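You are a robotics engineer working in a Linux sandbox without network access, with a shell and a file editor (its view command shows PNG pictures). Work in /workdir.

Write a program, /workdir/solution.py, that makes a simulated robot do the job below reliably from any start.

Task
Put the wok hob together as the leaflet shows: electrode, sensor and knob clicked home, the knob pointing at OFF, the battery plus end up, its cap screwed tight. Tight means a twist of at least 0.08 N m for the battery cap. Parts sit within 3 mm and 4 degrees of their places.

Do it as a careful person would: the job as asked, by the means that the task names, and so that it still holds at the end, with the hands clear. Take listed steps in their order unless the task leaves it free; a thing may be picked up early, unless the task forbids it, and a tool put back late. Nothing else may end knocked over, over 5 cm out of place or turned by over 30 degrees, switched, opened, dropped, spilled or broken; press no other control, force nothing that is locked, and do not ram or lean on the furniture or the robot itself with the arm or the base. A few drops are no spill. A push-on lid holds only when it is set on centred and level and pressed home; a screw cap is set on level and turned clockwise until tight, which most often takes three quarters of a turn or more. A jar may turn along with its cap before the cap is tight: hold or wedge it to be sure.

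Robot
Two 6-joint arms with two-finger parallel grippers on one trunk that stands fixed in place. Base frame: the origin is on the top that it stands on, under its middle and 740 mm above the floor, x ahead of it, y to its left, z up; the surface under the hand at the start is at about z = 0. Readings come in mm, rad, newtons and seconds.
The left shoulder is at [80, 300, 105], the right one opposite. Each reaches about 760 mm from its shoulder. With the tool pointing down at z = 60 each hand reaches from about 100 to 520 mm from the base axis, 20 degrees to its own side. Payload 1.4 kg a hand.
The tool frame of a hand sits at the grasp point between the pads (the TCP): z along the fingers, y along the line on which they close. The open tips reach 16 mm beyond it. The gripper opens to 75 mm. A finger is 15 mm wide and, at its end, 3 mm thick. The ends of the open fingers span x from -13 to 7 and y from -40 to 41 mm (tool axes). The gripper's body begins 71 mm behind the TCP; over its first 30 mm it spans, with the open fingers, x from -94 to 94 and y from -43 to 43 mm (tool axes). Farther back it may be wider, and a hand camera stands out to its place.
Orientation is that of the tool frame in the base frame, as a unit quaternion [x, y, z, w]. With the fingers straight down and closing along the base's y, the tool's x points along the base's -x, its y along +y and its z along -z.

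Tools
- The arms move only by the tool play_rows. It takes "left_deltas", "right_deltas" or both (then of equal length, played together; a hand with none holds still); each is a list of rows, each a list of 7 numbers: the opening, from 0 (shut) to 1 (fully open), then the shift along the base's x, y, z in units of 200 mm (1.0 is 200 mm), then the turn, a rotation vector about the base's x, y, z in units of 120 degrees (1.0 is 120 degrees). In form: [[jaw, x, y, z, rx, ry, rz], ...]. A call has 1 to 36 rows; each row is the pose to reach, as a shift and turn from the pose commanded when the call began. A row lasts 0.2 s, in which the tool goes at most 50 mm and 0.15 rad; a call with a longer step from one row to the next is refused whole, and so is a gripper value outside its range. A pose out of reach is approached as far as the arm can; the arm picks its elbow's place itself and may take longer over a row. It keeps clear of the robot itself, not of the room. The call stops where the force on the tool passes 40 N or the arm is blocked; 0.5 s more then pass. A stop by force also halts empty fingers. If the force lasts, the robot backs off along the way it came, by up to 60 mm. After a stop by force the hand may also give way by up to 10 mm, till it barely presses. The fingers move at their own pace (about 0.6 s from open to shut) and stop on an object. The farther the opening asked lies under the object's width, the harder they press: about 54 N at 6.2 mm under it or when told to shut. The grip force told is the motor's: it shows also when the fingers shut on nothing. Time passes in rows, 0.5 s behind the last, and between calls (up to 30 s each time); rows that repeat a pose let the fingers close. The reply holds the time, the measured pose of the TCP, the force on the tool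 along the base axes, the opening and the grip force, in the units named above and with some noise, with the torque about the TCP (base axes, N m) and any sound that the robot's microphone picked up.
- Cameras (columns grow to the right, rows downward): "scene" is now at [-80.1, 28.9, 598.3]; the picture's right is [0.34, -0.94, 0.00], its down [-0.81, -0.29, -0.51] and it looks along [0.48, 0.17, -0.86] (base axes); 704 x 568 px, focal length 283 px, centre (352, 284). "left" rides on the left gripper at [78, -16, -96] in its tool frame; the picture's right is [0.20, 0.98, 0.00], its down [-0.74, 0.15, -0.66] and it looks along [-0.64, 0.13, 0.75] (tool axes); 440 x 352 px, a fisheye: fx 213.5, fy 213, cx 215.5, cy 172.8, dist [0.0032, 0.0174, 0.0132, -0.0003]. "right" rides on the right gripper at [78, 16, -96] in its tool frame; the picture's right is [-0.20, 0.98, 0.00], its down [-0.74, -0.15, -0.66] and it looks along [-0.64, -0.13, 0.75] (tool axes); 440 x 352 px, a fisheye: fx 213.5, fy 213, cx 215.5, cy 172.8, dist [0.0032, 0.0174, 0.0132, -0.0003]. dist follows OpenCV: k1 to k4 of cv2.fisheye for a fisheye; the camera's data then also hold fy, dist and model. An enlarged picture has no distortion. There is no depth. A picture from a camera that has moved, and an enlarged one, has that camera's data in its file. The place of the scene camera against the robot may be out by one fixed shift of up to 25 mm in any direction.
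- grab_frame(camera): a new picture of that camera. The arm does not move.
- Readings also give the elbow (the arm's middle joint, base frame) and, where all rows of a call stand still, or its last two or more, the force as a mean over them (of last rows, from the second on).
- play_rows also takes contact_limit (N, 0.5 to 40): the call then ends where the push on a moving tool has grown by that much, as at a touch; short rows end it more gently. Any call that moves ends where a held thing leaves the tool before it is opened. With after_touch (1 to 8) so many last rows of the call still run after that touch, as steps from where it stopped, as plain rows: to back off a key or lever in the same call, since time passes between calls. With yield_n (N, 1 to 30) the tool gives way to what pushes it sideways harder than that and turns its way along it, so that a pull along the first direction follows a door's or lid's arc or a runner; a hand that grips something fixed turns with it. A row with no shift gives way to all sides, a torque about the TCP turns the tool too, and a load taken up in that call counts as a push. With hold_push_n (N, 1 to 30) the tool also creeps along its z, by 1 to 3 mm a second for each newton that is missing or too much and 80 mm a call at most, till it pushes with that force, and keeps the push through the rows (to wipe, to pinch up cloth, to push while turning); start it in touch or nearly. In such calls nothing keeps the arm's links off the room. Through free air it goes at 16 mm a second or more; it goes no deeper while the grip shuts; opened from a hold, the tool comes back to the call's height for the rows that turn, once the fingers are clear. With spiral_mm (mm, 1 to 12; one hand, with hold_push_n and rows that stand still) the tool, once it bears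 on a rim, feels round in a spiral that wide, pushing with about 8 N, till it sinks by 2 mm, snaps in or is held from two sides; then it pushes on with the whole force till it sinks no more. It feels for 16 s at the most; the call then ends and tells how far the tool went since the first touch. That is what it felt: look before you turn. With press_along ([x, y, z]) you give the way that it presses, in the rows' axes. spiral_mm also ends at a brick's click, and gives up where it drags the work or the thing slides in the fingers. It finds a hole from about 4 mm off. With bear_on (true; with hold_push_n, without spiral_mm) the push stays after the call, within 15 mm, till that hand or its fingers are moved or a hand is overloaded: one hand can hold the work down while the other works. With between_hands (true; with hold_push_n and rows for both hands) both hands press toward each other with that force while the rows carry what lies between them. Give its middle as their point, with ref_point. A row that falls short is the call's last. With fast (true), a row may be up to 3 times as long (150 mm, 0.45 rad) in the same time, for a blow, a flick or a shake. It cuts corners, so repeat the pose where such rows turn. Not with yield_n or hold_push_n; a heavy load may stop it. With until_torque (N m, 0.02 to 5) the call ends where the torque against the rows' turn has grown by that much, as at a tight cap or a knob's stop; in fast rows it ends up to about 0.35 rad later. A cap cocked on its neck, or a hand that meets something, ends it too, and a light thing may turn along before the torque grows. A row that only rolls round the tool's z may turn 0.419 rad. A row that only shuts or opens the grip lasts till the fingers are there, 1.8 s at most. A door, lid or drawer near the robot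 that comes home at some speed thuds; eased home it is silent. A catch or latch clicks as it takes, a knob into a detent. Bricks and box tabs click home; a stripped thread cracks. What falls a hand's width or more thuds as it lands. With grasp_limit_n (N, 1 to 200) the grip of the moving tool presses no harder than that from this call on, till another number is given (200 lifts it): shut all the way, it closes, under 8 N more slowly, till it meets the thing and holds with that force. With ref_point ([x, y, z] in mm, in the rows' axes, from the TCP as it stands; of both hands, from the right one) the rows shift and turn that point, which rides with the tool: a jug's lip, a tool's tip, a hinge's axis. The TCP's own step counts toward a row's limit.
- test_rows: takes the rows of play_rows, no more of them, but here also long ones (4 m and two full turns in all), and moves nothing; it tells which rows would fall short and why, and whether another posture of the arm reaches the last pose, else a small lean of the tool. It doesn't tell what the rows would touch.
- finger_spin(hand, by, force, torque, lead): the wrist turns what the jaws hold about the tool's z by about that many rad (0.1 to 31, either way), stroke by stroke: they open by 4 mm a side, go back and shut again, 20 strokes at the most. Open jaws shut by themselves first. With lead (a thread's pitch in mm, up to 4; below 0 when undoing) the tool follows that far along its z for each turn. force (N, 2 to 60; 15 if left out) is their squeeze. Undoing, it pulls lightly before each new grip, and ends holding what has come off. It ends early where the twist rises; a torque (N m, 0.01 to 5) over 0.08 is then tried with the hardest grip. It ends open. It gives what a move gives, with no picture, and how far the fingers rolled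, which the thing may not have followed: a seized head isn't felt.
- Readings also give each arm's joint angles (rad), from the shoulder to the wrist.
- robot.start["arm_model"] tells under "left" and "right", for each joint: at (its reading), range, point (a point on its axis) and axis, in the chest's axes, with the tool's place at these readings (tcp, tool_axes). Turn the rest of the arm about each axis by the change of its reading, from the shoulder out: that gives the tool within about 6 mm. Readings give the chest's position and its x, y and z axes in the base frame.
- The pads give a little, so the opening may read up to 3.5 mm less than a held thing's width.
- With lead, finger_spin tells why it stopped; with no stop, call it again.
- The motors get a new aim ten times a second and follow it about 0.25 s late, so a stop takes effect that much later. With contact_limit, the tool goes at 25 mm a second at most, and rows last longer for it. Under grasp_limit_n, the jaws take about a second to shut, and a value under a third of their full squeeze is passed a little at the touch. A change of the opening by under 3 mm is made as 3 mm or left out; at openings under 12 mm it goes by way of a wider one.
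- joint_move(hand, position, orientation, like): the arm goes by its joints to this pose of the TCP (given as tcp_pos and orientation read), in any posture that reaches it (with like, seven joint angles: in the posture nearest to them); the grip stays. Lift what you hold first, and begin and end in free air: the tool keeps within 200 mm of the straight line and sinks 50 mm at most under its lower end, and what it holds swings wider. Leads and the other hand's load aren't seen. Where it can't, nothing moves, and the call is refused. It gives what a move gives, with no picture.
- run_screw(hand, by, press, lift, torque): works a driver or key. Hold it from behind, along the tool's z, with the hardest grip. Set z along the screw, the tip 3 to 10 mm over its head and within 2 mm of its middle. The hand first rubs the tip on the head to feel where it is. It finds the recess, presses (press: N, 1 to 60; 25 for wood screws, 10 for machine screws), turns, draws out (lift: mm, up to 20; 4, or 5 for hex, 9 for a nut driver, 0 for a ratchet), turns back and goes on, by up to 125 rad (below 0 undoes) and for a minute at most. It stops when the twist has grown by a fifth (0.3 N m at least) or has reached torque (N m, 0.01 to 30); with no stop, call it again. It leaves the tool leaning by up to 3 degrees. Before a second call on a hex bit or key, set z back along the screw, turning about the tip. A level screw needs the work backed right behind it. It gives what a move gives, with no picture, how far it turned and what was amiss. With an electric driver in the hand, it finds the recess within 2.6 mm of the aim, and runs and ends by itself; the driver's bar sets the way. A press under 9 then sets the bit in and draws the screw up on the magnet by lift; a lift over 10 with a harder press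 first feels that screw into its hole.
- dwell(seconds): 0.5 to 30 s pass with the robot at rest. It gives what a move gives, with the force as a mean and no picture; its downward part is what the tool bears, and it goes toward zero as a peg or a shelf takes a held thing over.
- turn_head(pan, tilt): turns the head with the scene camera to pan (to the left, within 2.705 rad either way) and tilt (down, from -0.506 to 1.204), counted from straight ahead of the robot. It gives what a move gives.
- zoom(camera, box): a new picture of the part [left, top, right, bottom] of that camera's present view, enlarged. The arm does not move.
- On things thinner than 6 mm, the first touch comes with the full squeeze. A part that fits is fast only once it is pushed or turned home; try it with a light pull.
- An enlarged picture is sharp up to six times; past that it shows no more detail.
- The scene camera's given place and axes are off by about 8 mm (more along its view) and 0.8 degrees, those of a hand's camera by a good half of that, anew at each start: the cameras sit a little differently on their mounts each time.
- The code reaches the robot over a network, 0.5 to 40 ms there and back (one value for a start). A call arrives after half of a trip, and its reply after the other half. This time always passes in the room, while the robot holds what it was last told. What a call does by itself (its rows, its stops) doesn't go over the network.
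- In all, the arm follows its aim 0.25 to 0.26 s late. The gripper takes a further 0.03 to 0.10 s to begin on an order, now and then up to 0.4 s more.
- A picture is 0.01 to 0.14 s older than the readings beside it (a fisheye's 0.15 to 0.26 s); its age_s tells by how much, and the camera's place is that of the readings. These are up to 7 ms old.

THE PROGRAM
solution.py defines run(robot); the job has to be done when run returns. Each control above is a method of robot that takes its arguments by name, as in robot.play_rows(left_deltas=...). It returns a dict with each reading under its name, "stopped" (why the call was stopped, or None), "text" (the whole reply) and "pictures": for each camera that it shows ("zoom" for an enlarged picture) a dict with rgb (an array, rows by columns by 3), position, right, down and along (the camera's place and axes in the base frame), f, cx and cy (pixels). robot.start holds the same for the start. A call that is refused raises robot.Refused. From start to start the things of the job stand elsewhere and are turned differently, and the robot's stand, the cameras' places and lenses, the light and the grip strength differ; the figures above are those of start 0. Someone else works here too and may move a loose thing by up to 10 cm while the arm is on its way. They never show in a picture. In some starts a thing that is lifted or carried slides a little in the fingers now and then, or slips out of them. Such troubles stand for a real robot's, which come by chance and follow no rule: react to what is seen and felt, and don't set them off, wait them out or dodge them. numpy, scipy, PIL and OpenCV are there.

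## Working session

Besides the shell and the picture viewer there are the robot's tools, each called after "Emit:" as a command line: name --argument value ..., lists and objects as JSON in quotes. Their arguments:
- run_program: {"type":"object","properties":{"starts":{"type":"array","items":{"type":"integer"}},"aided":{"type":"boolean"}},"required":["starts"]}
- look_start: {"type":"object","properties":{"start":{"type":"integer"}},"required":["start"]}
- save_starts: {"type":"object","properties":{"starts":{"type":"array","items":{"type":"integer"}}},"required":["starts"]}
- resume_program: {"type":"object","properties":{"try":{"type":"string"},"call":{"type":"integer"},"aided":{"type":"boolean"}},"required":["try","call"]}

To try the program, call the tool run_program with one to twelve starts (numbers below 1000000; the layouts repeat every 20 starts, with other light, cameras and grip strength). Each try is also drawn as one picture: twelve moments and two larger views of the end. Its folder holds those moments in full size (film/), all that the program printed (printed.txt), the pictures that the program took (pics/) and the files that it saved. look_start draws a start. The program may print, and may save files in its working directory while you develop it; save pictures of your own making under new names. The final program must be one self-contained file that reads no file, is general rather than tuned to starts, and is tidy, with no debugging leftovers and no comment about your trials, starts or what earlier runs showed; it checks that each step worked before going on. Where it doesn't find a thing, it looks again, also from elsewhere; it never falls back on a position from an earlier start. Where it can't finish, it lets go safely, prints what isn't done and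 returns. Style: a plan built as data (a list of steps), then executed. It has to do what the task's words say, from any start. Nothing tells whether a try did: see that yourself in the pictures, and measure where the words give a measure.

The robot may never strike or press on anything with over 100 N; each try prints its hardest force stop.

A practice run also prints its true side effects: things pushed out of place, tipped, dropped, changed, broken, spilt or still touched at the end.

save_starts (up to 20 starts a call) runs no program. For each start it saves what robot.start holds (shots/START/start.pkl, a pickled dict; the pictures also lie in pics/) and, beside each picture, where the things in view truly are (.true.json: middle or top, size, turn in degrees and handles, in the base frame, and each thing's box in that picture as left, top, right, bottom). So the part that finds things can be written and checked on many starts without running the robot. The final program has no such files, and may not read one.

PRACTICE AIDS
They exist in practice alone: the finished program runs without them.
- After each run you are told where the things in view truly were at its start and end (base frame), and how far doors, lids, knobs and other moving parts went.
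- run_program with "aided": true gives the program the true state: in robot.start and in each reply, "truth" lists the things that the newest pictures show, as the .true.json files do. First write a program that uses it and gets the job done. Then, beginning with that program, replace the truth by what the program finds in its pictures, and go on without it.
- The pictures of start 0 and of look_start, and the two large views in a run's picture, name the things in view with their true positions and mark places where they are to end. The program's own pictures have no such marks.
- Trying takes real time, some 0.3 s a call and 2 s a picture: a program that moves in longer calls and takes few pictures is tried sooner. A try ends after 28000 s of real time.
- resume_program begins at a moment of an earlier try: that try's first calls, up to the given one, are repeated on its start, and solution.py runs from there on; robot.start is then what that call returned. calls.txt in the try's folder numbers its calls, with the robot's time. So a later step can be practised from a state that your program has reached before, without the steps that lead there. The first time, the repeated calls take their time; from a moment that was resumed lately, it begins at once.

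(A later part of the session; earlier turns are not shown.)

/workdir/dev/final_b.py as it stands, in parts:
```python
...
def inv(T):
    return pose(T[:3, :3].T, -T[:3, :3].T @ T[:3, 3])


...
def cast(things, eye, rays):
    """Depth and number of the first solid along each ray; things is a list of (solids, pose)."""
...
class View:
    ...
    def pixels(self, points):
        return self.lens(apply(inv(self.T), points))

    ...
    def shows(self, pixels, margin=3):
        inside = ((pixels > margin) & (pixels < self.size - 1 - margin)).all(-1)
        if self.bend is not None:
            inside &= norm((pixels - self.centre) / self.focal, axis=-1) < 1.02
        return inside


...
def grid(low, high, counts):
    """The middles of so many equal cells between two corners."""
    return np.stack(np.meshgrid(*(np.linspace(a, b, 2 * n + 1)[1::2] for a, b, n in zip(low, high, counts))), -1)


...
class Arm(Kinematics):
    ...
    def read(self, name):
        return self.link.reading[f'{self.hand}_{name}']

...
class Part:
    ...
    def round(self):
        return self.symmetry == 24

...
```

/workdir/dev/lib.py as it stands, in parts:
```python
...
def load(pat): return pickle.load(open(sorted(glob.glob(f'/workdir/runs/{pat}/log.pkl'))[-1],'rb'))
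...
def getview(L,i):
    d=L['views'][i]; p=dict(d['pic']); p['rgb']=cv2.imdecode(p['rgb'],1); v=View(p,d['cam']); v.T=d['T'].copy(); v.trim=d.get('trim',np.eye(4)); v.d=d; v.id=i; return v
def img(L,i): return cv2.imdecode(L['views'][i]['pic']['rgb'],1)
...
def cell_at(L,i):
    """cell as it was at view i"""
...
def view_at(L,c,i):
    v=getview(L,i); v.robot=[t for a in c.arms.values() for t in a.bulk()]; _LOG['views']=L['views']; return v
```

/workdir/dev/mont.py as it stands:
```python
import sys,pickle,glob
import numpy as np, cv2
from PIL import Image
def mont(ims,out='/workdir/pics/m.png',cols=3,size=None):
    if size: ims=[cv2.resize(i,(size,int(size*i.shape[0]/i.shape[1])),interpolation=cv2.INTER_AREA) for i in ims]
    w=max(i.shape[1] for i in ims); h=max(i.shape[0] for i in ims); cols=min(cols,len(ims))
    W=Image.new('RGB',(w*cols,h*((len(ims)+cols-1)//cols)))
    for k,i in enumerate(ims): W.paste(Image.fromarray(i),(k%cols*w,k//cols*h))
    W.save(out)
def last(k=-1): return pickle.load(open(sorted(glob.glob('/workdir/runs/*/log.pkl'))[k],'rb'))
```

View /workdir/pics/m.png

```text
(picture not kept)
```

View /workdir/pics/m2.png

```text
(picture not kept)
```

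```bash
cd /workdir/dev; python - <<'E'
from lib import *
L=load('034_start131')
c=cell_at(L,24); v=view_at(L,c,24)
rays=v.rays(grid((0,0),v.size,(5,5)).reshape(-1,2))
d,w=cast(v.robot,v.T[:3,3],rays); print(d,w)
sol=[(s,T) for ss,T in v.robot for s in ss]; print(len(sol))
s,T=sol[w[0]]; print(type(s),getattr(s,'outline',None), inv(v.T)@T)
L=load('034_start132')
ids=[i for i in range(203,238)]
ims=[]
for i in ids:
    v=getview(L,i); p=v.pixels(np.array([35,0,110.]))
    if v.shows(p,-40):
        im=img(L,i); s=260/max(im.shape[:2]); im=cv2.resize(im,None,fx=s,fy=s,interpolation=cv2.INTER_AREA); cv2.putText(im,f"{i} c{v.d['call']}",(2,14),0,.5,(255,255,0)); ims.append(im)
mont(ims,cols=6)
E
awk '/c631 v218\] STATE/,/PUT battery/' /workdir/runs/034_start132/notes.txt | grep -vE "measure|true" | cut -c1-170
```

```text
[0.79 0.75 0.72 0.71 0.73 1.22 1.15 1.1  1.09 1.13 3.77 3.7  3.76 3.87 3.8  4.8  4.45 4.14 3.92 3.85 5.16 4.81 4.49 4.26 4.17] [33 33 33 33 33 33 33 33 33 33 33 33 33 33 33 33 33 33 33 33 33 33 33 33 33]
34
<class 'lib.Lathe'> [[  0.    -7.  ]
 [  9.    -7.  ]
 [  9.   101.47]
 [  0.   101.47]] [[-0.18  0.98 -0.03  2.43]
 [ 0.43  0.05 -0.9  93.48]
 [-0.88 -0.18 -0.43 39.04]
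 [ 0.    0.    0.    1.  ]]
[807s c631 v218] STATE
[808s c632 v219] HOB 0.96 [ 0.03 -0.03  0.   -0.   -0.   -0.01]
[810s c634 v221] battery cost 1.54 [('L', 23, 14, 0.9, '')]
[815s c639 v223] settle 1 [-0.23 -0.39  0.9 ] [-0.26 -0.14 -0.01]
[817s c642 v223] settle 2 [ 0.34 -0.15  0.45] [-0.11 -0.11  0.1 ]
[818s c643 v223] grip 12.60 51.10 [1.1, -0.6, 1.3]
[828s c648 v225] settle 0 [0.24 1.05 1.06] [ 0.28 -0.45  0.1 ]
[838s c660 v228] settle 8 [ 0.14 -0.1   0.52] [-0.09  0.01 -0.33]
[842s c666 v231] settle 2 [-0.25 -0.05  0.86] [-0.26 -0.14 -0.18]
[846s c670 v234]   h 39.76 41.21 [-0.48  0.18] [-0.11 -0.17 -0.13] [-0.4, 1.5, 0.0]
[847s c671 v234]   h 38.26 39.87 [ 0.16 -0.08] [-0.13 -0.31 -0.1 ] [0.9, -0.2, -0.1]
[848s c672 v234]   h 36.76 38.21 [ 0.18 -0.64] [-0.16 -0.35 -0.23] [2.0, -0.2, 2.0]
[850s c673 v234]   h 35.26 38.22 [ 0.12 -0.55] [-0.13 -0.2  -0.23] [0.6, 0.3, 2.2]
[851s c674 v234]   h 33.76 37.99 [-0.02 -0.2 ] [-0.15 -0.17 -0.11] [0.9, 0.2, 5.3]
[853s c675 v234]   h 32.26 38.07 [-0.05 -0.29] [-0.13  0.02 -0.16] [0.3, -0.2, 4.7]
[856s c676 v234]   F 4 [-0.03  0.33 38.04  0.01 -0.63 -0.3 ] [-1.9, 0.9, 5.0] [-0.04, 0.09, -0.06]
[860s c677 v234]   F 4 [ 0.78  0.34 38.08  0.25 -0.16  0.51] [1.4, -0.8, 6.9] [0.01, 0.12, 0.04]
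[864s c678 v234]   F 4 [ 1.11  0.79 37.53  0.13 -0.28 -0.05] [-0.5, 1.2, 3.1] [0.02, 0.02, -0.04]
[868s c679 v234]   F 4 [ 0.26  0.92 33.12  0.36  0.5   0.45] [1.7, -0.8, 0.9] [0.08, -0.03, 0.05]
[871s c680 v234]   F 3 [ 1.05  0.34 29.64  0.15  0.3  -0.4 ] [1.3, 1.3, 1.9] [0.0, 0.0, -0.05]
[874s c681 v234]   F 2 [ 1.01  0.16 27.92  0.16  0.19 -0.15] [1.5, 0.4, 0.4] [0.03, 0.02, -0.06]
[877s c682 v234]   F 4 [ 0.82  0.22 24.35  0.15  0.18  0.12] [2.3, 1.1, 1.0] [-0.04, -0.04, -0.07]
[880s c683 v234]   F 6 [ 0.56  0.77 18.74  0.08  0.47  0.33] [1.3, 0.9, 1.7] [0.06, 0.0, 0.02]
[883s c684 v234]   F 8 [ 0.46  0.94 11.14  0.01  0.75  0.34] [2.4, 0.4, 1.4] [0.05, -0.05, 0.02]
[890s c689 v234] settle 0 [1.84 0.92 1.31] [-0.04 -0.03 -0.08]
[897s c692 v237] PUT battery [1.   1.5  0.67 0.  ] None
```

View /workdir/pics/m.png

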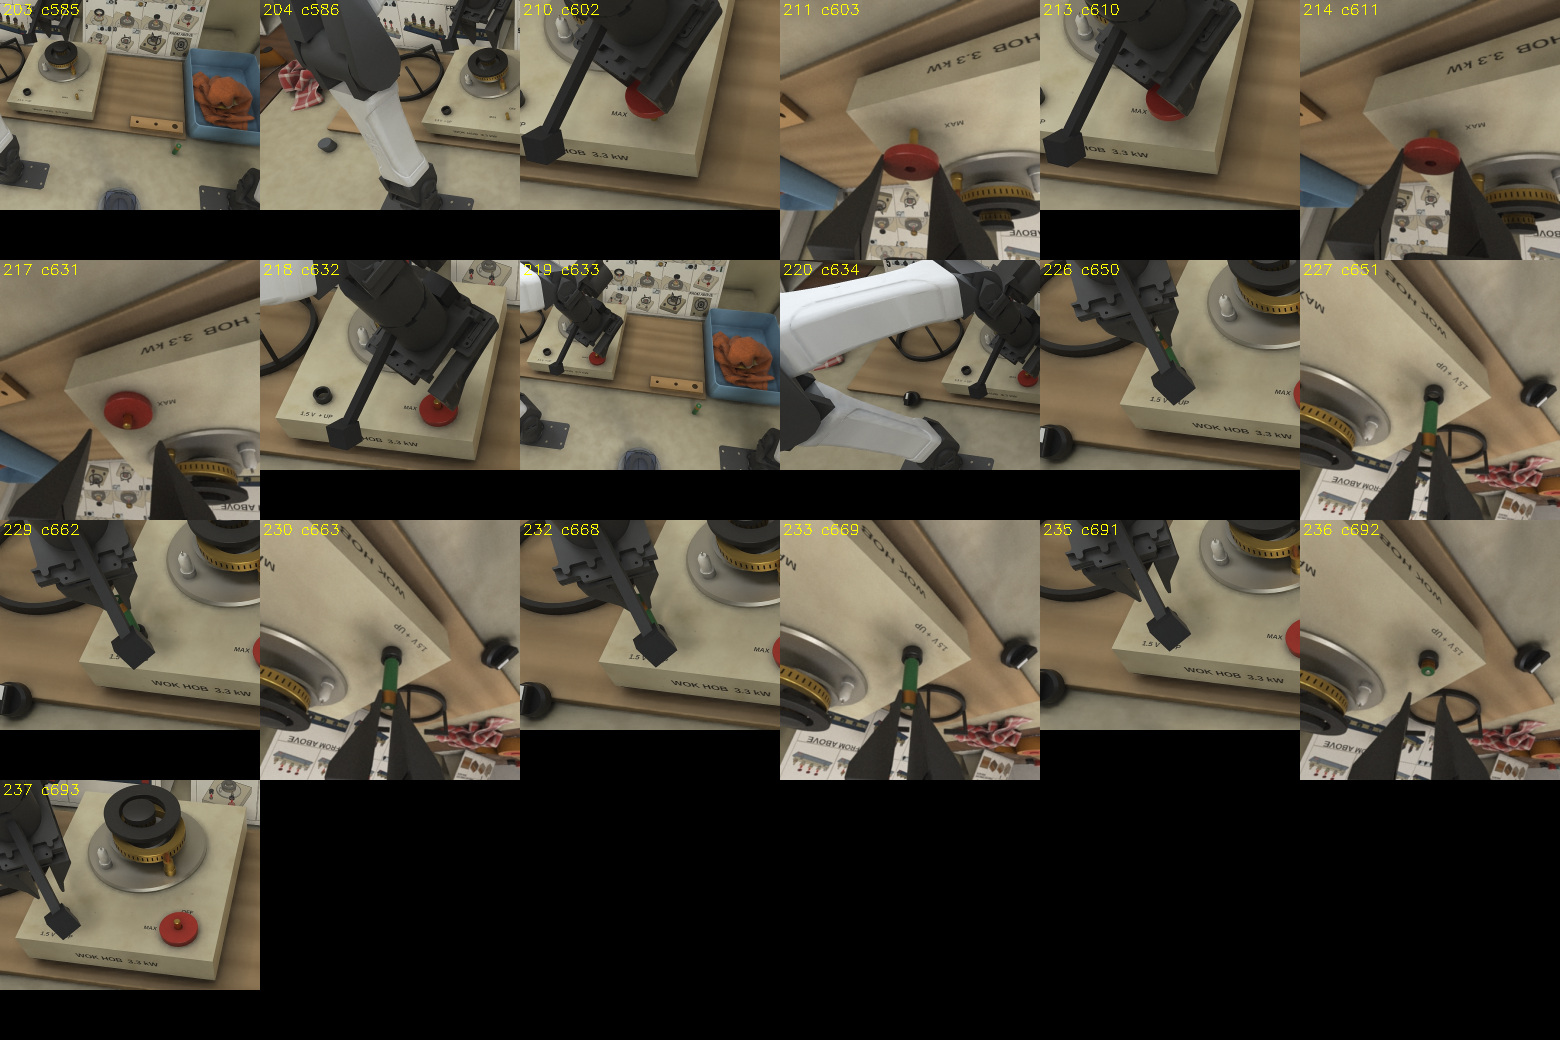

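```bash
cd /workdir; cat > solution.py <<'E'
def run(robot):
    def see(r):
        z=robot.zoom(camera='scene',box=[220,150,400,330]); w=robot.zoom(camera='left',box=[120,40,320,240])
        print(r['time'],r['left_force'],r['left_tcp_pos'],[l for l in r['text'].split('\n') if 'heard' in l],[(t['name'][-5:],t['centre'],t['tilt']) for t in z['truth'] if t['name'] in('flame ring','ring cover','wok hob case')],[(t['centre'],t['tilt']) for t in w['truth'] if t['name']=='hob battery'])
    see(robot.start)
    for i in range(7):
        see(robot.play_rows(left_deltas=[[0,0,0,-1/200,0,0,0]]))
    see(robot.play_rows(left_deltas=[[0.35,0,0,0,0,0,0]]*2))
    see(robot.play_rows(left_deltas=[[0.35,0,0,0.1,0,0,0]]*2))
E
```

```text
(no output)
```

Emit:
resume_program --try "031_start121" --call 628 --aided true

```text
start 121: the program ran to its end; ended at 556 s after 29 calls; force stops 0; side effects: none; picture: runs/035_start121/film.png
truly, at the start (base frame, mm): burner head middle [464.0, -75.0, 32.0], turned -90.0 degrees; flame ring middle [464.0, -208.0, 19.0], turned -90.0 degrees; ring cover middle [336.0, -208.0, 19.0], turned -90.0 degrees; inner flame crown middle [340.0, -117.0, 23.0], turned 85.0 degrees; inner flame cover middle [189.0, -202.0, 8.0], turned -135.0 degrees; wok stand middle [420.0, 385.0, 49.0], turned -90.0 degrees; knob collar middle [263.0, 412.0, 17.0], turned 40.0 degrees; hob battery middle [163.0, -264.0, 25.0], turned 12.0 degrees; spark electrode middle [158.0, -74.0, 6.0], turned 154.0 degrees; flame sensor middle [172.0, -147.0, 7.0], turned 170.0 degrees; hob knob middle [185.0, 272.0, 13.0], turned 61.0 degrees; battery cap middle [251.0, 501.0, 25.0], turned 83.0 degrees; orange t-shirt middle [368.0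, -378.0, 36.0], its own corners (two of the hem, then the upper outer ends) [[372.0, -457.0, 5.0], [364.0, -385.0, 5.0], [466.0, -329.0, 5.0], [291.0, -433.0, 5.0]], the middle of its top edge [391.0, -294.0, 9.0], 21% lying open; washing basket middle [377.0, -381.0, 40.0], turned 0.0 degrees; wok hob case middle [372.0, 130.0, 53.0], turned -90.0 degrees; wok hob work board middle [372.0, 130.0, 13.0], turned -90.0 degrees
truly, at the end (base frame, mm): burner head middle [407.0, 130.0, 100.0], turned -76.0 degrees; flame ring middle [408.0, 130.0, 105.0], turned -8.0 degrees; ring cover middle [407.0, 129.0, 113.0], turned -30.0 degrees; inner flame crown middle [408.0, 131.0, 121.0], turned 136.0 degrees; inner flame cover middle [408.0, 131.0, 133.0], turned -134.0 degrees; wok stand middle [420.0, 385.0, 49.0], turned -90.0 degrees; knob collar middle [272.0, 54.0, 77.0], turned -80.0 degrees; hob battery middle [273.0, 205.0, 67.0], turned 148.0 degrees; spark electrode middle [361.0, 174.0, 97.0], turned 130.0 degrees; flame sensor middle [361.0, 86.0, 98.0], turned -75.0 degrees; hob knob middle [185.0, 272.0, 13.0], turned 61.0 degrees; battery cap middle [251.0, 501.0, 25.0], turned 83.0 degrees; wok hob case middle [372.0, 130.0, 53.0], turned -90.0 degrees; wok hob work board middle [372.0, 130.0, 13.0], turned -90.0 degrees; orange t-shirt middle [368.0, -378.0, 36.0], its own corners (two of the hem, then the upper outer ends) [[372.0, -457.0, 5.0], [364.0, -385.0, 5.0], [466.0, -329.0, 5.0], [291.0, -433.0, 5.0]], the middle of its top edge [391.0, -294.0, 9.0], 21% lying open; washing basket middle [377.0, -381.0, 40.0], turned 0.0 degrees
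548.2 [0.3, 0.8, 0.8] [264.9, 200.7, 101.7] [] [(' ring', [408.0, 130.0, 105.0], 0), ('cover', [407.0, 129.0, 113.0], 0), (' case', [372.0, 130.0, 53.0], 0)] [([272.0, 205.0, 73.0], 0)]
548.9 [0.3, -1.2, 3.0] [265.9, 200.9, 101.6] [] [(' ring', [408.0, 130.0, 105.0], 0), ('cover', [407.0, 129.0, 113.0], 0), (' case', [372.0, 130.0, 53.0], 0)] [([273.0, 205.0, 73.0], 1)]
549.7 [0.2, 1.3, 2.8] [265.3, 200.2, 101.5] [] [(' ring', [408.0, 130.0, 105.0], 0), ('cover', [407.0, 129.0, 113.0], 0), (' case', [372.0, 130.0, 53.0], 0)] [([273.0, 205.0, 73.0], 0)]
550.4 [0.6, -0.2, 4.3] [265.3, 200.2, 101.4] [] [(' ring', [408.0, 130.0, 105.0], 0), ('cover', [407.0, 129.0, 113.0], 0), (' case', [372.0, 130.0, 53.0], 0)] [([273.0, 205.0, 73.0], 0)]
551.2 [-2.1, -3.2, 6.1] [265.6, 201.1, 101.3] [] [(' ring', [408.0, 130.0, 105.0], 0), ('cover', [407.0, 129.0, 113.0], 0), (' case', [372.0, 130.0, 53.0], 0)] [([272.0, 205.0, 73.0], 1)]
552.0 [-1.9, -2.2, 7.2] [265.6, 201.1, 101.3] [] [(' ring', [408.0, 130.0, 105.0], 0), ('cover', [407.0, 129.0, 113.0], 0), (' case', [372.0, 130.0, 53.0], 0)] [([272.0, 205.0, 73.0], 1)]
552.7 [-2.4, -0.9, 6.8] [265.3, 200.7, 101.2] [] [(' ring', [408.0, 130.0, 105.0], 0), ('cover', [407.0, 129.0, 113.0], 0), (' case', [372.0, 130.0, 53.0], 0)] [([272.0, 205.0, 73.0], 1)]
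553.5 [-3.7, -0.9, 9.4] [265.5, 201.1, 101.1] [] [(' ring', [408.0, 130.0, 105.0], 0), ('cover', [407.0, 129.0, 113.0], 0), (' case', [372.0, 130.0, 53.0], 0)] [([272.0, 205.0, 73.0], 1)]
555.0 [-0.4, 0.1, 0.2] [265.5, 200.7, 101.6] [] [(' ring', [408.0, 130.0, 105.0], 0), ('cover', [407.0, 129.0, 113.0], 0), (' case', [372.0, 130.0, 53.0], 0)] [([273.0, 205.0, 67.0], 0)]
556.0 [0.5, 0.4, -1.4] [264.7, 201.4, 110.7] [] [(' ring', [408.0, 130.0, 105.0], 0), ('cover', [407.0, 129.0, 113.0], 0), (' case', [372.0, 130.0, 53.0], 0)] [([273.0, 205.0, 67.0], 0)]
```

```bash
cd /workdir; for r in runs/034_start13[03456789] runs/025_start7[0-9]; do [ -f $r/notes.txt ] && echo $r $(awk '/battery cost/{c=$0;h="";f=""} /   h /{h=h" "$6} /   F /{gsub(/[\[\]]/," ");f=f" "$5":"$8} /PUT battery \[/{C=c;H=h;F=f} END{n=split(H,a," "); print substr(C,index(C,"[(")), a[n-2],a[n-1],a[n], "|", F}' $r/notes.txt); done; cat > solution.py <<'E'
def run(robot):
    print([l for l in robot.start['text'].split('\n') if not l.startswith(('right_','chest','head'))][:7])
E
```

```text
runs/034_start130 [('R', 30, 14, 0.9, '')] 3.25 2.85 2.76 | 2:2.93 4:2.99 6:3.11 8:3.25
runs/034_start133 [('L', 45, 14, 0.8, '')] 15.87 12.70 10.86 | 2:10.75 4:9.82 6:8.86 8:5.22
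runs/034_start134 [('L', 30, 14, 0.9, '')] 2.49 2.59 2.49 | 2:2.68 4:2.78 6:2.99 8:3.03
runs/034_start135 [('R', 23, 14, 0.9, '')] 4.03 3.68 2.96 | 2:3.31 4:3.49 6:3.68 8:3.76
runs/034_start136 [('L', 45, 14, 0.8, '')] 38.38 38.42 38.47 | 4:38.57 4:38.57 4:38.67 4:38.67 4:38.79 4:38.53 4:38.48 4:38.59 4:38.4 4:38.46 4:38.48 4:38.45 4:38.49 4:38.51 4:38.58 4:38.47 4:38.58 4:38.65 4:34.11 3:31.85 2:30.62 4:28.48 6:23.02 8:15.13
runs/034_start137 [('R', 30, 14, 0.9, '')] 3.91 2.93 2.67 | 2:2.97 4:3.09 6:3.18 8:2.84
runs/034_start138 [('L', 30, 14, 0.9, '')] 2.30 1.85 1.53 | 2:1.97 4:1.92 6:1.95 8:1.85
runs/034_start139 [('R', 23, 14, 0.9, '')] 3.76 3.36 3.87 | 2:4.07 4:4.17 6:4.15 8:4.27
runs/025_start72 [('L', 23, 14, 0.9, '')] 2.55 2.51 2.47 | 2:2.51 4:2.52 6:2.39 8:2.42
runs/025_start73 [('L', 52, 14, 0.9, '')] 3.49 3.35 2.80 | 2:3.01 4:3.03 6:2.81 8:2.28
runs/025_start74 [('L', 38, 14, 0.9, '')] 6.33 3.96 3.61 | 2:3.84 4:3.85 6:3.88 8:3.33
runs/025_start75 [('R', 23, 14, 0.9, '')] 3.94 1.24 1.31 | 2:1.4 4:1.69 6:2.14 8:2.33
runs/025_start76 [('L', 45, 14, 0.8, '')] 38.54 37.58 37.52 | 4:37.6 4:33.36 3:32.85 2:33.03 4:32.57 6:30.51 8:26.92
runs/025_start77 [('R', 38, 14, 0.9, '')] 27.36 23.59 22.86 | 2:23.08 4:20.28 6:13.24 8:5.1
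runs/025_start78 [('L', 30, 14, 0.9, '')] 6.26 4.85 4.69 | 2:4.67 4:4.51 6:4.48 8:4.59
runs/025_start79 [('R', 23, 14, 0.9, '')] 3.53 2.04 1.77 | 2:2.04 4:1.96 6:1.97 8:1.99
```

Emit:
resume_program --try "034_start132" --call 684

```text
start 132: the program ran to its end; ended at 595 s after 0 calls; force stops 0; side effects: hob cell is still touched; picture: runs/036_start132/film.png
truly, at the start (base frame, mm): burner head middle [464.0, 25.0, 32.0], turned -90.0 degrees; flame ring middle [464.0, -108.0, 19.0], turned -90.0 degrees; ring cover middle [336.0, -108.0, 19.0], turned -90.0 degrees; inner flame crown middle [348.0, 1.0, 23.0], turned -94.0 degrees; inner flame cover middle [227.0, 58.0, 20.0], turned 147.0 degrees; wok stand middle [420.0, 485.0, 49.0], turned -90.0 degrees; knob collar middle [382.0, 622.0, 17.0], turned -16.0 degrees; hob battery middle [176.0, -138.0, 25.0], turned -159.0 degrees; spark electrode middle [155.0, -41.0, 6.0], turned -159.0 degrees; flame sensor middle [158.0, -87.0, 7.0], turned 58.0 degrees; hob knob middle [206.0, 446.0, 21.0], turned -94.0 degrees; battery cap middle [172.0, 597.0, 13.0], turned -35.0 degrees; orange t-shirt middle [368.0, -278.0, 36.0], its own corners (two of the hem, then the upper outer ends) [[372.0, -357.0, 5.0], [364.0, -285.0, 5.0], [466.0, -229.0, 5.0], [291.0, -333.0, 5.0]], the middle of its top edge [391.0, -194.0, 9.0], 21% lying open; wok hob case middle [372.0, 230.0, 53.0], turned -90.0 degrees; washing basket middle [377.0, -281.0, 40.0], turned 0.0 degrees; wok hob work board middle [372.0, 230.0, 13.0], turned -90.0 degrees
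truly, at the end (base frame, mm): burner head middle [408.0, 230.0, 100.0], turned -62.0 degrees; flame ring middle [402.0, 220.0, 108.0], turned -41.0 degrees; ring cover middle [417.0, 230.0, 123.0], turned -56.0 degrees; inner flame crown middle [408.0, 230.0, 121.0], turned -89.0 degrees; inner flame cover middle [408.0, 230.0, 133.0], turned -157.0 degrees; wok stand middle [420.0, 485.0, 49.0], turned -90.0 degrees; knob collar middle [272.0, 155.0, 77.0], turned -29.0 degrees; spark electrode middle [361.0, 274.0, 97.0], turned -130.0 degrees; flame sensor middle [361.0, 186.0, 98.0], turned -30.0 degrees; hob knob middle [206.0, 446.0, 21.0], turned -94.0 degrees; battery cap middle [172.0, 597.0, 13.0], turned -35.0 degrees; wok hob case middle [372.0, 230.0, 53.0], turned -90.0 degrees; wok hob work board middle [372.0, 230.0, 13.0], turned -90.0 degrees; orange t-shirt middle [368.0, -278.0, 36.0], its own corners (two of the hem, then the upper outer ends) [[372.0, -357.0, 5.0], [364.0, -285.0, 5.0], [466.0, -229.0, 5.0], [291.0, -333.0, 5.0]], the middle of its top edge [391.0, -194.0, 9.0], 21% lying open; washing basket middle [377.0, -281.0, 40.0], turned 0.0 degrees; gas rail leaflet middle [641.0, 465.0, 133.0], turned -90.0 degrees
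['time: 594.8', 'left_tcp_pos: [269.5, 302.4, 109.1]', 'left_orientation: [-0.27, 0.944, 0.043, 0.183]', 'left_force: [2.3, -0.1, 1.0]', 'left_mean force: [3.31, -0.65, 1.57]', 'left_ft_torque: [0.06, -0.05, 0.06]', 'left_opening: 12.6']
```

```bash
cd /workdir; cat > solution.py <<'E'
import numpy as np, time
def run(robot):
    last=[None]; t0=[time.time(),robot.start['time']]
    def see(tag,r):
        z=robot.zoom(camera='scene',box=[190,130,370,310])
        s=[(t['name'][-5:],t['centre'],t['yaw'],t['tilt']) for t in z['truth'] if t['name'] in('flame ring','ring cover','inner flame cover')]
        print(tag,r['time'],round((time.time()-t0[0])/(r['time']-t0[1]+1e-9),2),r['left_force'],r['left_tcp_pos'],s if s!=last[0] else '='); last[0]=s; t0[:]=time.time(),r['time']
    def go(*ps): return robot.play_rows(left_deltas=[[0,*(np.array(p)/200).tolist(),0,0,0] for p in ps])
    see('start',robot.start)
    for i in range(14):
        a=i*2.4; d=2.0*np.array([np.cos(a),np.sin(a)])
        see('rub',go(*[(*d,z) for z in (0,4,8,12,16,20,24,22,20,18,16,14,12,10,8,6,4,2,0,-2,-2,-2)],(0,0,0)))
    go((0,0,25),(0,0,50))
    for i in range(2): see('hover',robot.dwell(seconds=30))
E
```

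```text
(no output)
```

Emit:
resume_program --try "031_start121" --call 628 --aided true

```text
start 121: the program ran to its end; ended at 682 s after 34 calls; force stops 0; side effects: hob cell is still touched; picture: runs/037_start121/film.png
truly, at the start (base frame, mm): burner head middle [464.0, -75.0, 32.0], turned -90.0 degrees; flame ring middle [464.0, -208.0, 19.0], turned -90.0 degrees; ring cover middle [336.0, -208.0, 19.0], turned -90.0 degrees; inner flame crown middle [340.0, -117.0, 23.0], turned 85.0 degrees; inner flame cover middle [189.0, -202.0, 8.0], turned -135.0 degrees; wok stand middle [420.0, 385.0, 49.0], turned -90.0 degrees; knob collar middle [263.0, 412.0, 17.0], turned 40.0 degrees; hob battery middle [163.0, -264.0, 25.0], turned 12.0 degrees; spark electrode middle [158.0, -74.0, 6.0], turned 154.0 degrees; flame sensor middle [172.0, -147.0, 7.0], turned 170.0 degrees; hob knob middle [185.0, 272.0, 13.0], turned 61.0 degrees; battery cap middle [251.0, 501.0, 25.0], turned 83.0 degrees; orange t-shirt middle [368.0, -378.0, 36.0], its own corners (two of the hem, then the upper outer ends) [[372.0, -457.0, 5.0], [364.0, -385.0, 5.0], [466.0, -329.0, 5.0], [291.0, -433.0, 5.0]], the middle of its top edge [391.0, -294.0, 9.0], 21% lying open; washing basket middle [377.0, -381.0, 40.0], turned 0.0 degrees; wok hob case middle [372.0, 130.0, 53.0], turned -90.0 degrees; wok hob work board middle [372.0, 130.0, 13.0], turned -90.0 degrees
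truly, at the end (base frame, mm): burner head middle [407.0, 130.0, 100.0], turned -75.0 degrees; flame ring middle [426.0, 132.0, 107.0], turned 5.0 degrees; ring cover middle [532.0, 125.0, 47.0], turned 145.0 degrees; inner flame crown middle [408.0, 130.0, 121.0], turned 137.0 degrees; inner flame cover middle [407.0, 130.0, 133.0], turned -136.0 degrees; wok stand middle [420.0, 385.0, 49.0], turned -90.0 degrees; knob collar middle [272.0, 54.0, 77.0], turned -80.0 degrees; hob battery middle [271.0, 205.0, 119.0], turned 149.0 degrees; spark electrode middle [361.0, 174.0, 97.0], turned 130.0 degrees; flame sensor middle [361.0, 86.0, 98.0], turned -75.0 degrees; hob knob middle [185.0, 272.0, 13.0], turned 61.0 degrees; battery cap middle [251.0, 501.0, 25.0], turned 83.0 degrees; wok hob case middle [372.0, 130.0, 53.0], turned -90.0 degrees; wok hob work board middle [372.0, 130.0, 13.0], turned -90.0 degrees; orange t-shirt middle [368.0, -378.0, 36.0], its own corners (two of the hem, then the upper outer ends) [[372.0, -457.0, 5.0], [364.0, -385.0, 5.0], [466.0, -329.0, 5.0], [291.0, -433.0, 5.0]], the middle of its top edge [391.0, -294.0, 9.0], 21% lying open; washing basket middle [377.0, -381.0, 40.0], turned 0.0 degrees
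start 548.2 547218322.75 [0.3, 0.8, 0.8] [264.9, 200.7, 101.7] [(' ring', [408.0, 130.0, 105.0], -8.0, 0), ('cover', [407.0, 129.0, 113.0], -30.0, 0), ('cover', [408.0, 131.0, 133.0], -134.0, 0)]
rub 553.3 1.87 [1.5, -0.9, 2.5] [265.6, 200.1, 101.7] =
rub 558.4 2.45 [-1.7, 3.2, 0.2] [265.4, 200.4, 101.7] =
rub 563.6 1.61 [0.5, -2.4, 1.6] [265.8, 200.2, 101.9] =
rub 568.7 2.21 [0.3, 1.3, 0.4] [265.6, 200.6, 101.8] =
rub 573.8 2.54 [-1.7, -0.1, 0.1] [265.3, 201.2, 101.6] =
rub 579.0 1.75 [-0.1, -1.5, 1.1] [265.6, 200.7, 101.6] =
rub 584.1 2.55 [-1.2, 1.9, 1.3] [265.4, 200.4, 101.5] =
rub 589.2 2.49 [-1.3, -1.0, 1.3] [265.4, 200.4, 101.5] =
rub 594.4 2.19 [0.8, -0.5, 1.2] [265.7, 200.6, 101.7] =
rub 599.5 2.63 [-1.3, 0.7, -0.6] [265.5, 200.9, 101.6] [(' ring', [426.0, 132.0, 107.0], 5.0, 6), ('cover', [532.0, 125.0, 47.0], 145.0, 119), ('cover', [407.0, 130.0, 133.0], -136.0, 0)]
rub 604.6 1.61 [1.4, -0.6, -0.8] [265.7, 200.0, 101.8] =
rub 609.7 2.46 [-0.4, 1.2, 2.1] [265.6, 200.5, 101.9] =
rub 614.9 2.43 [-0.9, -1.1, -0.4] [265.5, 201.3, 101.6] =
rub 620.0 2.16 [0.2, -0.1, 0.9] [265.8, 200.1, 101.8] =
hover 651.4 0.91 [0.5, 1.6, -0.7] [264.9, 201.3, 147.6] =
hover 682.0 0.93 [0.1, 0.3, -0.9] [264.8, 201.0, 148.1] =
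```

```bash
cd /workdir; cat > solution.py <<'E'
import numpy as np, time
class Done(Exception): pass
def run(robot):
    t0=[time.time(),robot.start['time']]; log=[]
    def see(tag,r,show=False):
        z=robot.zoom(camera='scene',box=[190,130,370,310])
        s={t['name']:t for t in z['truth']}
        off=abs(s['flame ring']['centre'][0]-408)>2
        if show or off: print(tag,r['time'],round((time.time()-t0[0])/(r['time']-t0[1]+1e-9),2),r['left_force'],r['left_tcp_pos'],[s[k]['yaw'] for k in('burner head','flame ring','ring cover','inner flame crown','inner flame cover','knob collar') if k in s],'LAUNCH'*off); t0[:]=time.time(),r['time']
        if off: raise Done
    def go(*ps): return robot.play_rows(left_deltas=[[0,*(np.array(p)/200).tolist(),0,0,0] for p in ps])
    try:
        go((0,0,20),(0,0,45))
        for i in range(4): see('hover',robot.dwell(seconds=30),i==3)
        go((0,-30,0),(0,-30,-18))
        for i in range(16):
            a=i*2.4; d=4.0*np.array([np.cos(a),np.sin(a)])
            see('case top',go(*[(*(d*np.sin(k/2)),-z) for k,z in enumerate((3,6,9,12,15,18,20,20,18,16,14,12,10,8,8,8,8,8,8,8,8,4))],(0,0,0)),i%8==7)
        go((0,0,18),(0,27,18),(0,27,2))
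        for i in range(16):
            a=i*2.4; d=1.2*np.array([np.cos(a),np.sin(a)])
            see('rim',go(*[(*(d*np.sin(k/2)),np.cos(k)) for k in range(22)],(0,0,0)),i%8==7)
        go((0,0,10),(0,3,10))
        for i in range(12):
            r=go((.5*i**.5*np.cos(2.4*i),.5*i**.5*np.sin(2.4*i),-12))
            if r['left_tcp_pos'][2]<133: break
            go((-.5*i**.5*np.cos(2.4*i),-.5*i**.5*np.sin(2.4*i),12))
        go((0,0,-8))
        for i in range(24):
            a=i*2.4; d=2.0*np.array([np.cos(a),np.sin(a)])
            see('top of well',go(*[(*d,4*np.cos(k/2)) for k in range(22)],(0,0,0)),i%8==7)
        go((0,0,-12))
        for i in range(24):
            a=i*2.4; d=2.0*np.array([np.cos(a),np.sin(a)])
            see('deep',go(*[(*d,4*np.cos(k/2)) for k in range(22)],(0,0,0)),i%8==7)
    except Done: pass
E
```

```text
(no output)
```

Emit:
resume_program --try "031_start121" --call 628 --aided true

```text
start 121: the program ran to its end; ended at 1087 s after 175 calls; force stops 0; side effects: hob cell is still touched; picture: runs/038_start121/film.png
truly, at the start (base frame, mm): burner head middle [464.0, -75.0, 32.0], turned -90.0 degrees; flame ring middle [464.0, -208.0, 19.0], turned -90.0 degrees; ring cover middle [336.0, -208.0, 19.0], turned -90.0 degrees; inner flame crown middle [340.0, -117.0, 23.0], turned 85.0 degrees; inner flame cover middle [189.0, -202.0, 8.0], turned -135.0 degrees; wok stand middle [420.0, 385.0, 49.0], turned -90.0 degrees; knob collar middle [263.0, 412.0, 17.0], turned 40.0 degrees; hob battery middle [163.0, -264.0, 25.0], turned 12.0 degrees; spark electrode middle [158.0, -74.0, 6.0], turned 154.0 degrees; flame sensor middle [172.0, -147.0, 7.0], turned 170.0 degrees; hob knob middle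 [185.0, 272.0, 13.0], turned 61.0 degrees; battery cap middle [251.0, 501.0, 25.0], turned 83.0 degrees; orange t-shirt middle [368.0, -378.0, 36.0], its own corners (two of the hem, then the upper outer ends) [[372.0, -457.0, 5.0], [364.0, -385.0, 5.0], [466.0, -329.0, 5.0], [291.0, -433.0, 5.0]], the middle of its top edge [391.0, -294.0, 9.0], 21% lying open; washing basket middle [377.0, -381.0, 40.0], turned 0.0 degrees; wok hob case middle [372.0, 130.0, 53.0], turned -90.0 degrees; wok hob work board middle [372.0, 130.0, 13.0], turned -90.0 degrees
truly, at the end (base frame, mm): burner head middle [407.0, 130.0, 100.0], turned -76.0 degrees; flame ring middle [408.0, 130.0, 105.0], turned -8.0 degrees; ring cover middle [407.0, 129.0, 113.0], turned -30.0 degrees; inner flame crown middle [408.0, 131.0, 121.0], turned 136.0 degrees; inner flame cover middle [408.0, 131.0, 133.0], turned -134.0 degrees; wok stand middle [420.0, 385.0, 49.0], turned -90.0 degrees; knob collar middle [272.0, 54.0, 77.0], turned -80.0 degrees; hob battery middle [271.0, 205.0, 76.0], turned 149.0 degrees; spark electrode middle [361.0, 174.0, 97.0], turned 130.0 degrees; flame sensor middle [361.0, 86.0, 98.0], turned -75.0 degrees; hob knob middle [185.0, 272.0, 13.0], turned 61.0 degrees; battery cap middle [251.0, 501.0, 25.0], turned 83.0 degrees; wok hob case middle [372.0, 130.0, 53.0], turned -90.0 degrees; wok hob work board middle [372.0, 130.0, 13.0], turned -90.0 degrees; orange t-shirt middle [368.0, -378.0, 36.0], its own corners (two of the hem, then the upper outer ends) [[372.0, -457.0, 5.0], [364.0, -385.0, 5.0], [466.0, -329.0, 5.0], [291.0, -433.0, 5.0]], the middle of its top edge [391.0, -294.0, 9.0], 21% lying open; washing basket middle [377.0, -381.0, 40.0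], turned 0.0 degrees
hover 671.1 1.02 [-0.3, -0.5, -1.2] [265.6, 202.1, 143.9] [-76.0, -8.0, -30.0, 136.0, -134.0, -80.0] 
case top 713.1 2.4 [-2.2, 2.4, -4.2] [265.9, 173.7, 125.8] [-76.0, -8.0, -30.0, 136.0, -134.0, -80.0] 
case top 754.2 2.51 [0.4, 1.3, -1.9] [266.0, 173.5, 126.3] [-76.0, -8.0, -30.0, 136.0, -134.0, -80.0] 
rim 796.4 2.44 [-0.6, 0.2, 3.5] [270.2, 196.1, 136.4] [-76.0, -8.0, -30.0, 136.0, -134.0, -80.0] 
rim 837.4 2.42 [-0.6, 0.7, 1.7] [270.4, 195.5, 136.2] [-76.0, -8.0, -30.0, 136.0, -134.0, -80.0] 
top of well 880.8 2.15 [1.2, 0.4, -2.4] [265.6, 200.8, 117.3] [-76.0, -8.0, -30.0, 136.0, -134.0, -80.0] 
top of well 921.8 2.09 [-0.8, -0.7, -0.9] [265.7, 201.1, 116.7] [-76.0, -8.0, -30.0, 136.0, -134.0, -80.0] 
top of well 962.9 1.94 [-0.4, -1.7, -1.3] [265.8, 201.1, 116.5] [-76.0, -8.0, -30.0, 136.0, -134.0, -80.0] 
deep 1004.7 1.92 [-0.4, -1.2, -0.6] [265.4, 200.8, 104.8] [-76.0, -8.0, -30.0, 136.0, -134.0, -80.0] 
deep 1045.7 1.96 [-0.6, -2.3, -2.9] [265.4, 200.9, 104.0] [-76.0, -8.0, -30.0, 136.0, -134.0, -80.0] 
deep 1086.8 2.05 [0.3, -1.4, -0.5] [265.4, 201.1, 104.6] [-76.0, -8.0, -30.0, 136.0, -134.0, -80.0]
```

```bash
cd /workdir; python - <<'E'
s=open('solution.py').read()
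s=s[:s.index('    try:')]+'''    try:
        go((0,0,4))
        for i in range(40):
            a=i*2.4+1; d=2.0*np.array([np.cos(a),np.sin(a)])
            see(f'strokes {i}',go(*[(*d,z) for z in (0,4,8,12,16,20,24,26,24,22,20,18,16,14,12,10,8,6,4,2,0,0)],(0,0,0)),i%20==19)
        go((0,0,-7))
        for i in range(40):
            a=i*2.4; d=2.0*np.array([np.cos(a),np.sin(a)])
            see(f'tips on rim {i}',go(*[(*(d*np.sin(k/3)),3*np.sin(k)) for k in range(22)],(0,0,0)),i%20==19)
    except Done: pass
'''
open('solution.py','w').write(s)
E
grep -h -A3 GONE runs/02[2-6]*/notes.txt | grep -E "GONE|found" | cut -c1-100; grep -c SLID runs/034*/notes.txt | tr '\n' ' '
```

```text
[768s c481 v181] GONE battery [-208.11 -403.49   25.24] None
[790s c501 v200] found battery 0 1.02 [-208.12 -403.48   25.24] 0.75 true None
[495s c203 v82] GONE sensor [-152.6  -309.12   18.61] None
[500s c207 v86] found sensor 0 0.85 [-245.19 -308.4     6.5 ] 90.37 true None
[240s c108 v62] GONE sensor [-190.3  -321.68    6.5 ] None
[259s c128 v81] found sensor 0 0.94 [-190.28 -321.68    6.5 ] 90.39 true None
[230s c107 v64] GONE battery [-197.82 -404.8    25.23] None
[253s c127 v83] found battery 0 1.01 [-197.82 -404.79   25.23] 1.27 true None
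[359s c178 v81] GONE sensor [  25.23 -275.93   19.16] None
[381s c198 v100] found sensor 0 1.05 [  25.68 -276.15   18.57] 90.33 true None
[224s c104 v62] GONE crown [ -66.92 -244.46   23.11] None
[229s c108 v66] found crown 0 1.30 [   0.71 -241.86   23.1 ] 0.63 true None
[201s c100 v60] GONE flame ring [  92.59 -338.58   19.08] None
[220s c120 v79] found flame ring 0 1.13 [  92.59 -338.59   19.08] 0.13 true None
[429s c223 v115] GONE sensor [-237.22 -201.24   10.91] None
[453s c243 v134] found sensor 0 0.87 [-240.12 -202.68    6.51] 90.46 true None
[250s c107 v62] GONE flame ring [  92.56 -338.56   19.11] None
[272s c127 v81] found flame ring 0 1.18 [  92.58 -338.55   19.1 ] 0.11 true None
[937s c529 v201] GONE battery [-197.82 -404.79   25.22] None
[963s c549 v220] found battery 0 0.98 [-197.82 -404.79   25.22] 1.30 true None
[261s c131 v71] GONE sensor [-213.3  -316.88    6.49] None
[281s c151 v90] found sensor 0 1.06 [-213.31 -316.87    6.49] 89.70 true None
[222s c104 v62] GONE battery [-208.03 -403.62   25.24] None
[243s c124 v81] found battery 0 0.98 [-208.05 -403.59   25.24] 0.85 true None
[1025s c595 v234] GONE battery [-208.05 -403.59   25.24] None
[1057s c615 v253] found battery 0 0.99 [-208.11 -403.53   25.25] 0.67 true None
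[217s c104 v62] GONE battery [-208.02 -403.6    25.24] None
[239s c124 v81] found battery 0 0.99 [-208.03 -403.58   25.24] 0.91 true None
runs/034_start130/notes.txt:0 runs/034_start131/notes.txt:0 runs/034_start132/notes.txt:0 runs/034_start133/notes.txt:0 runs/034_start134/notes.txt:0 runs/034_start135/notes.txt:0 runs/034_start136/notes.txt:0 runs/034_start137/notes.txt:1 runs/034_start138/notes.txt:1 runs/034_start139/notes.txt:0 
```

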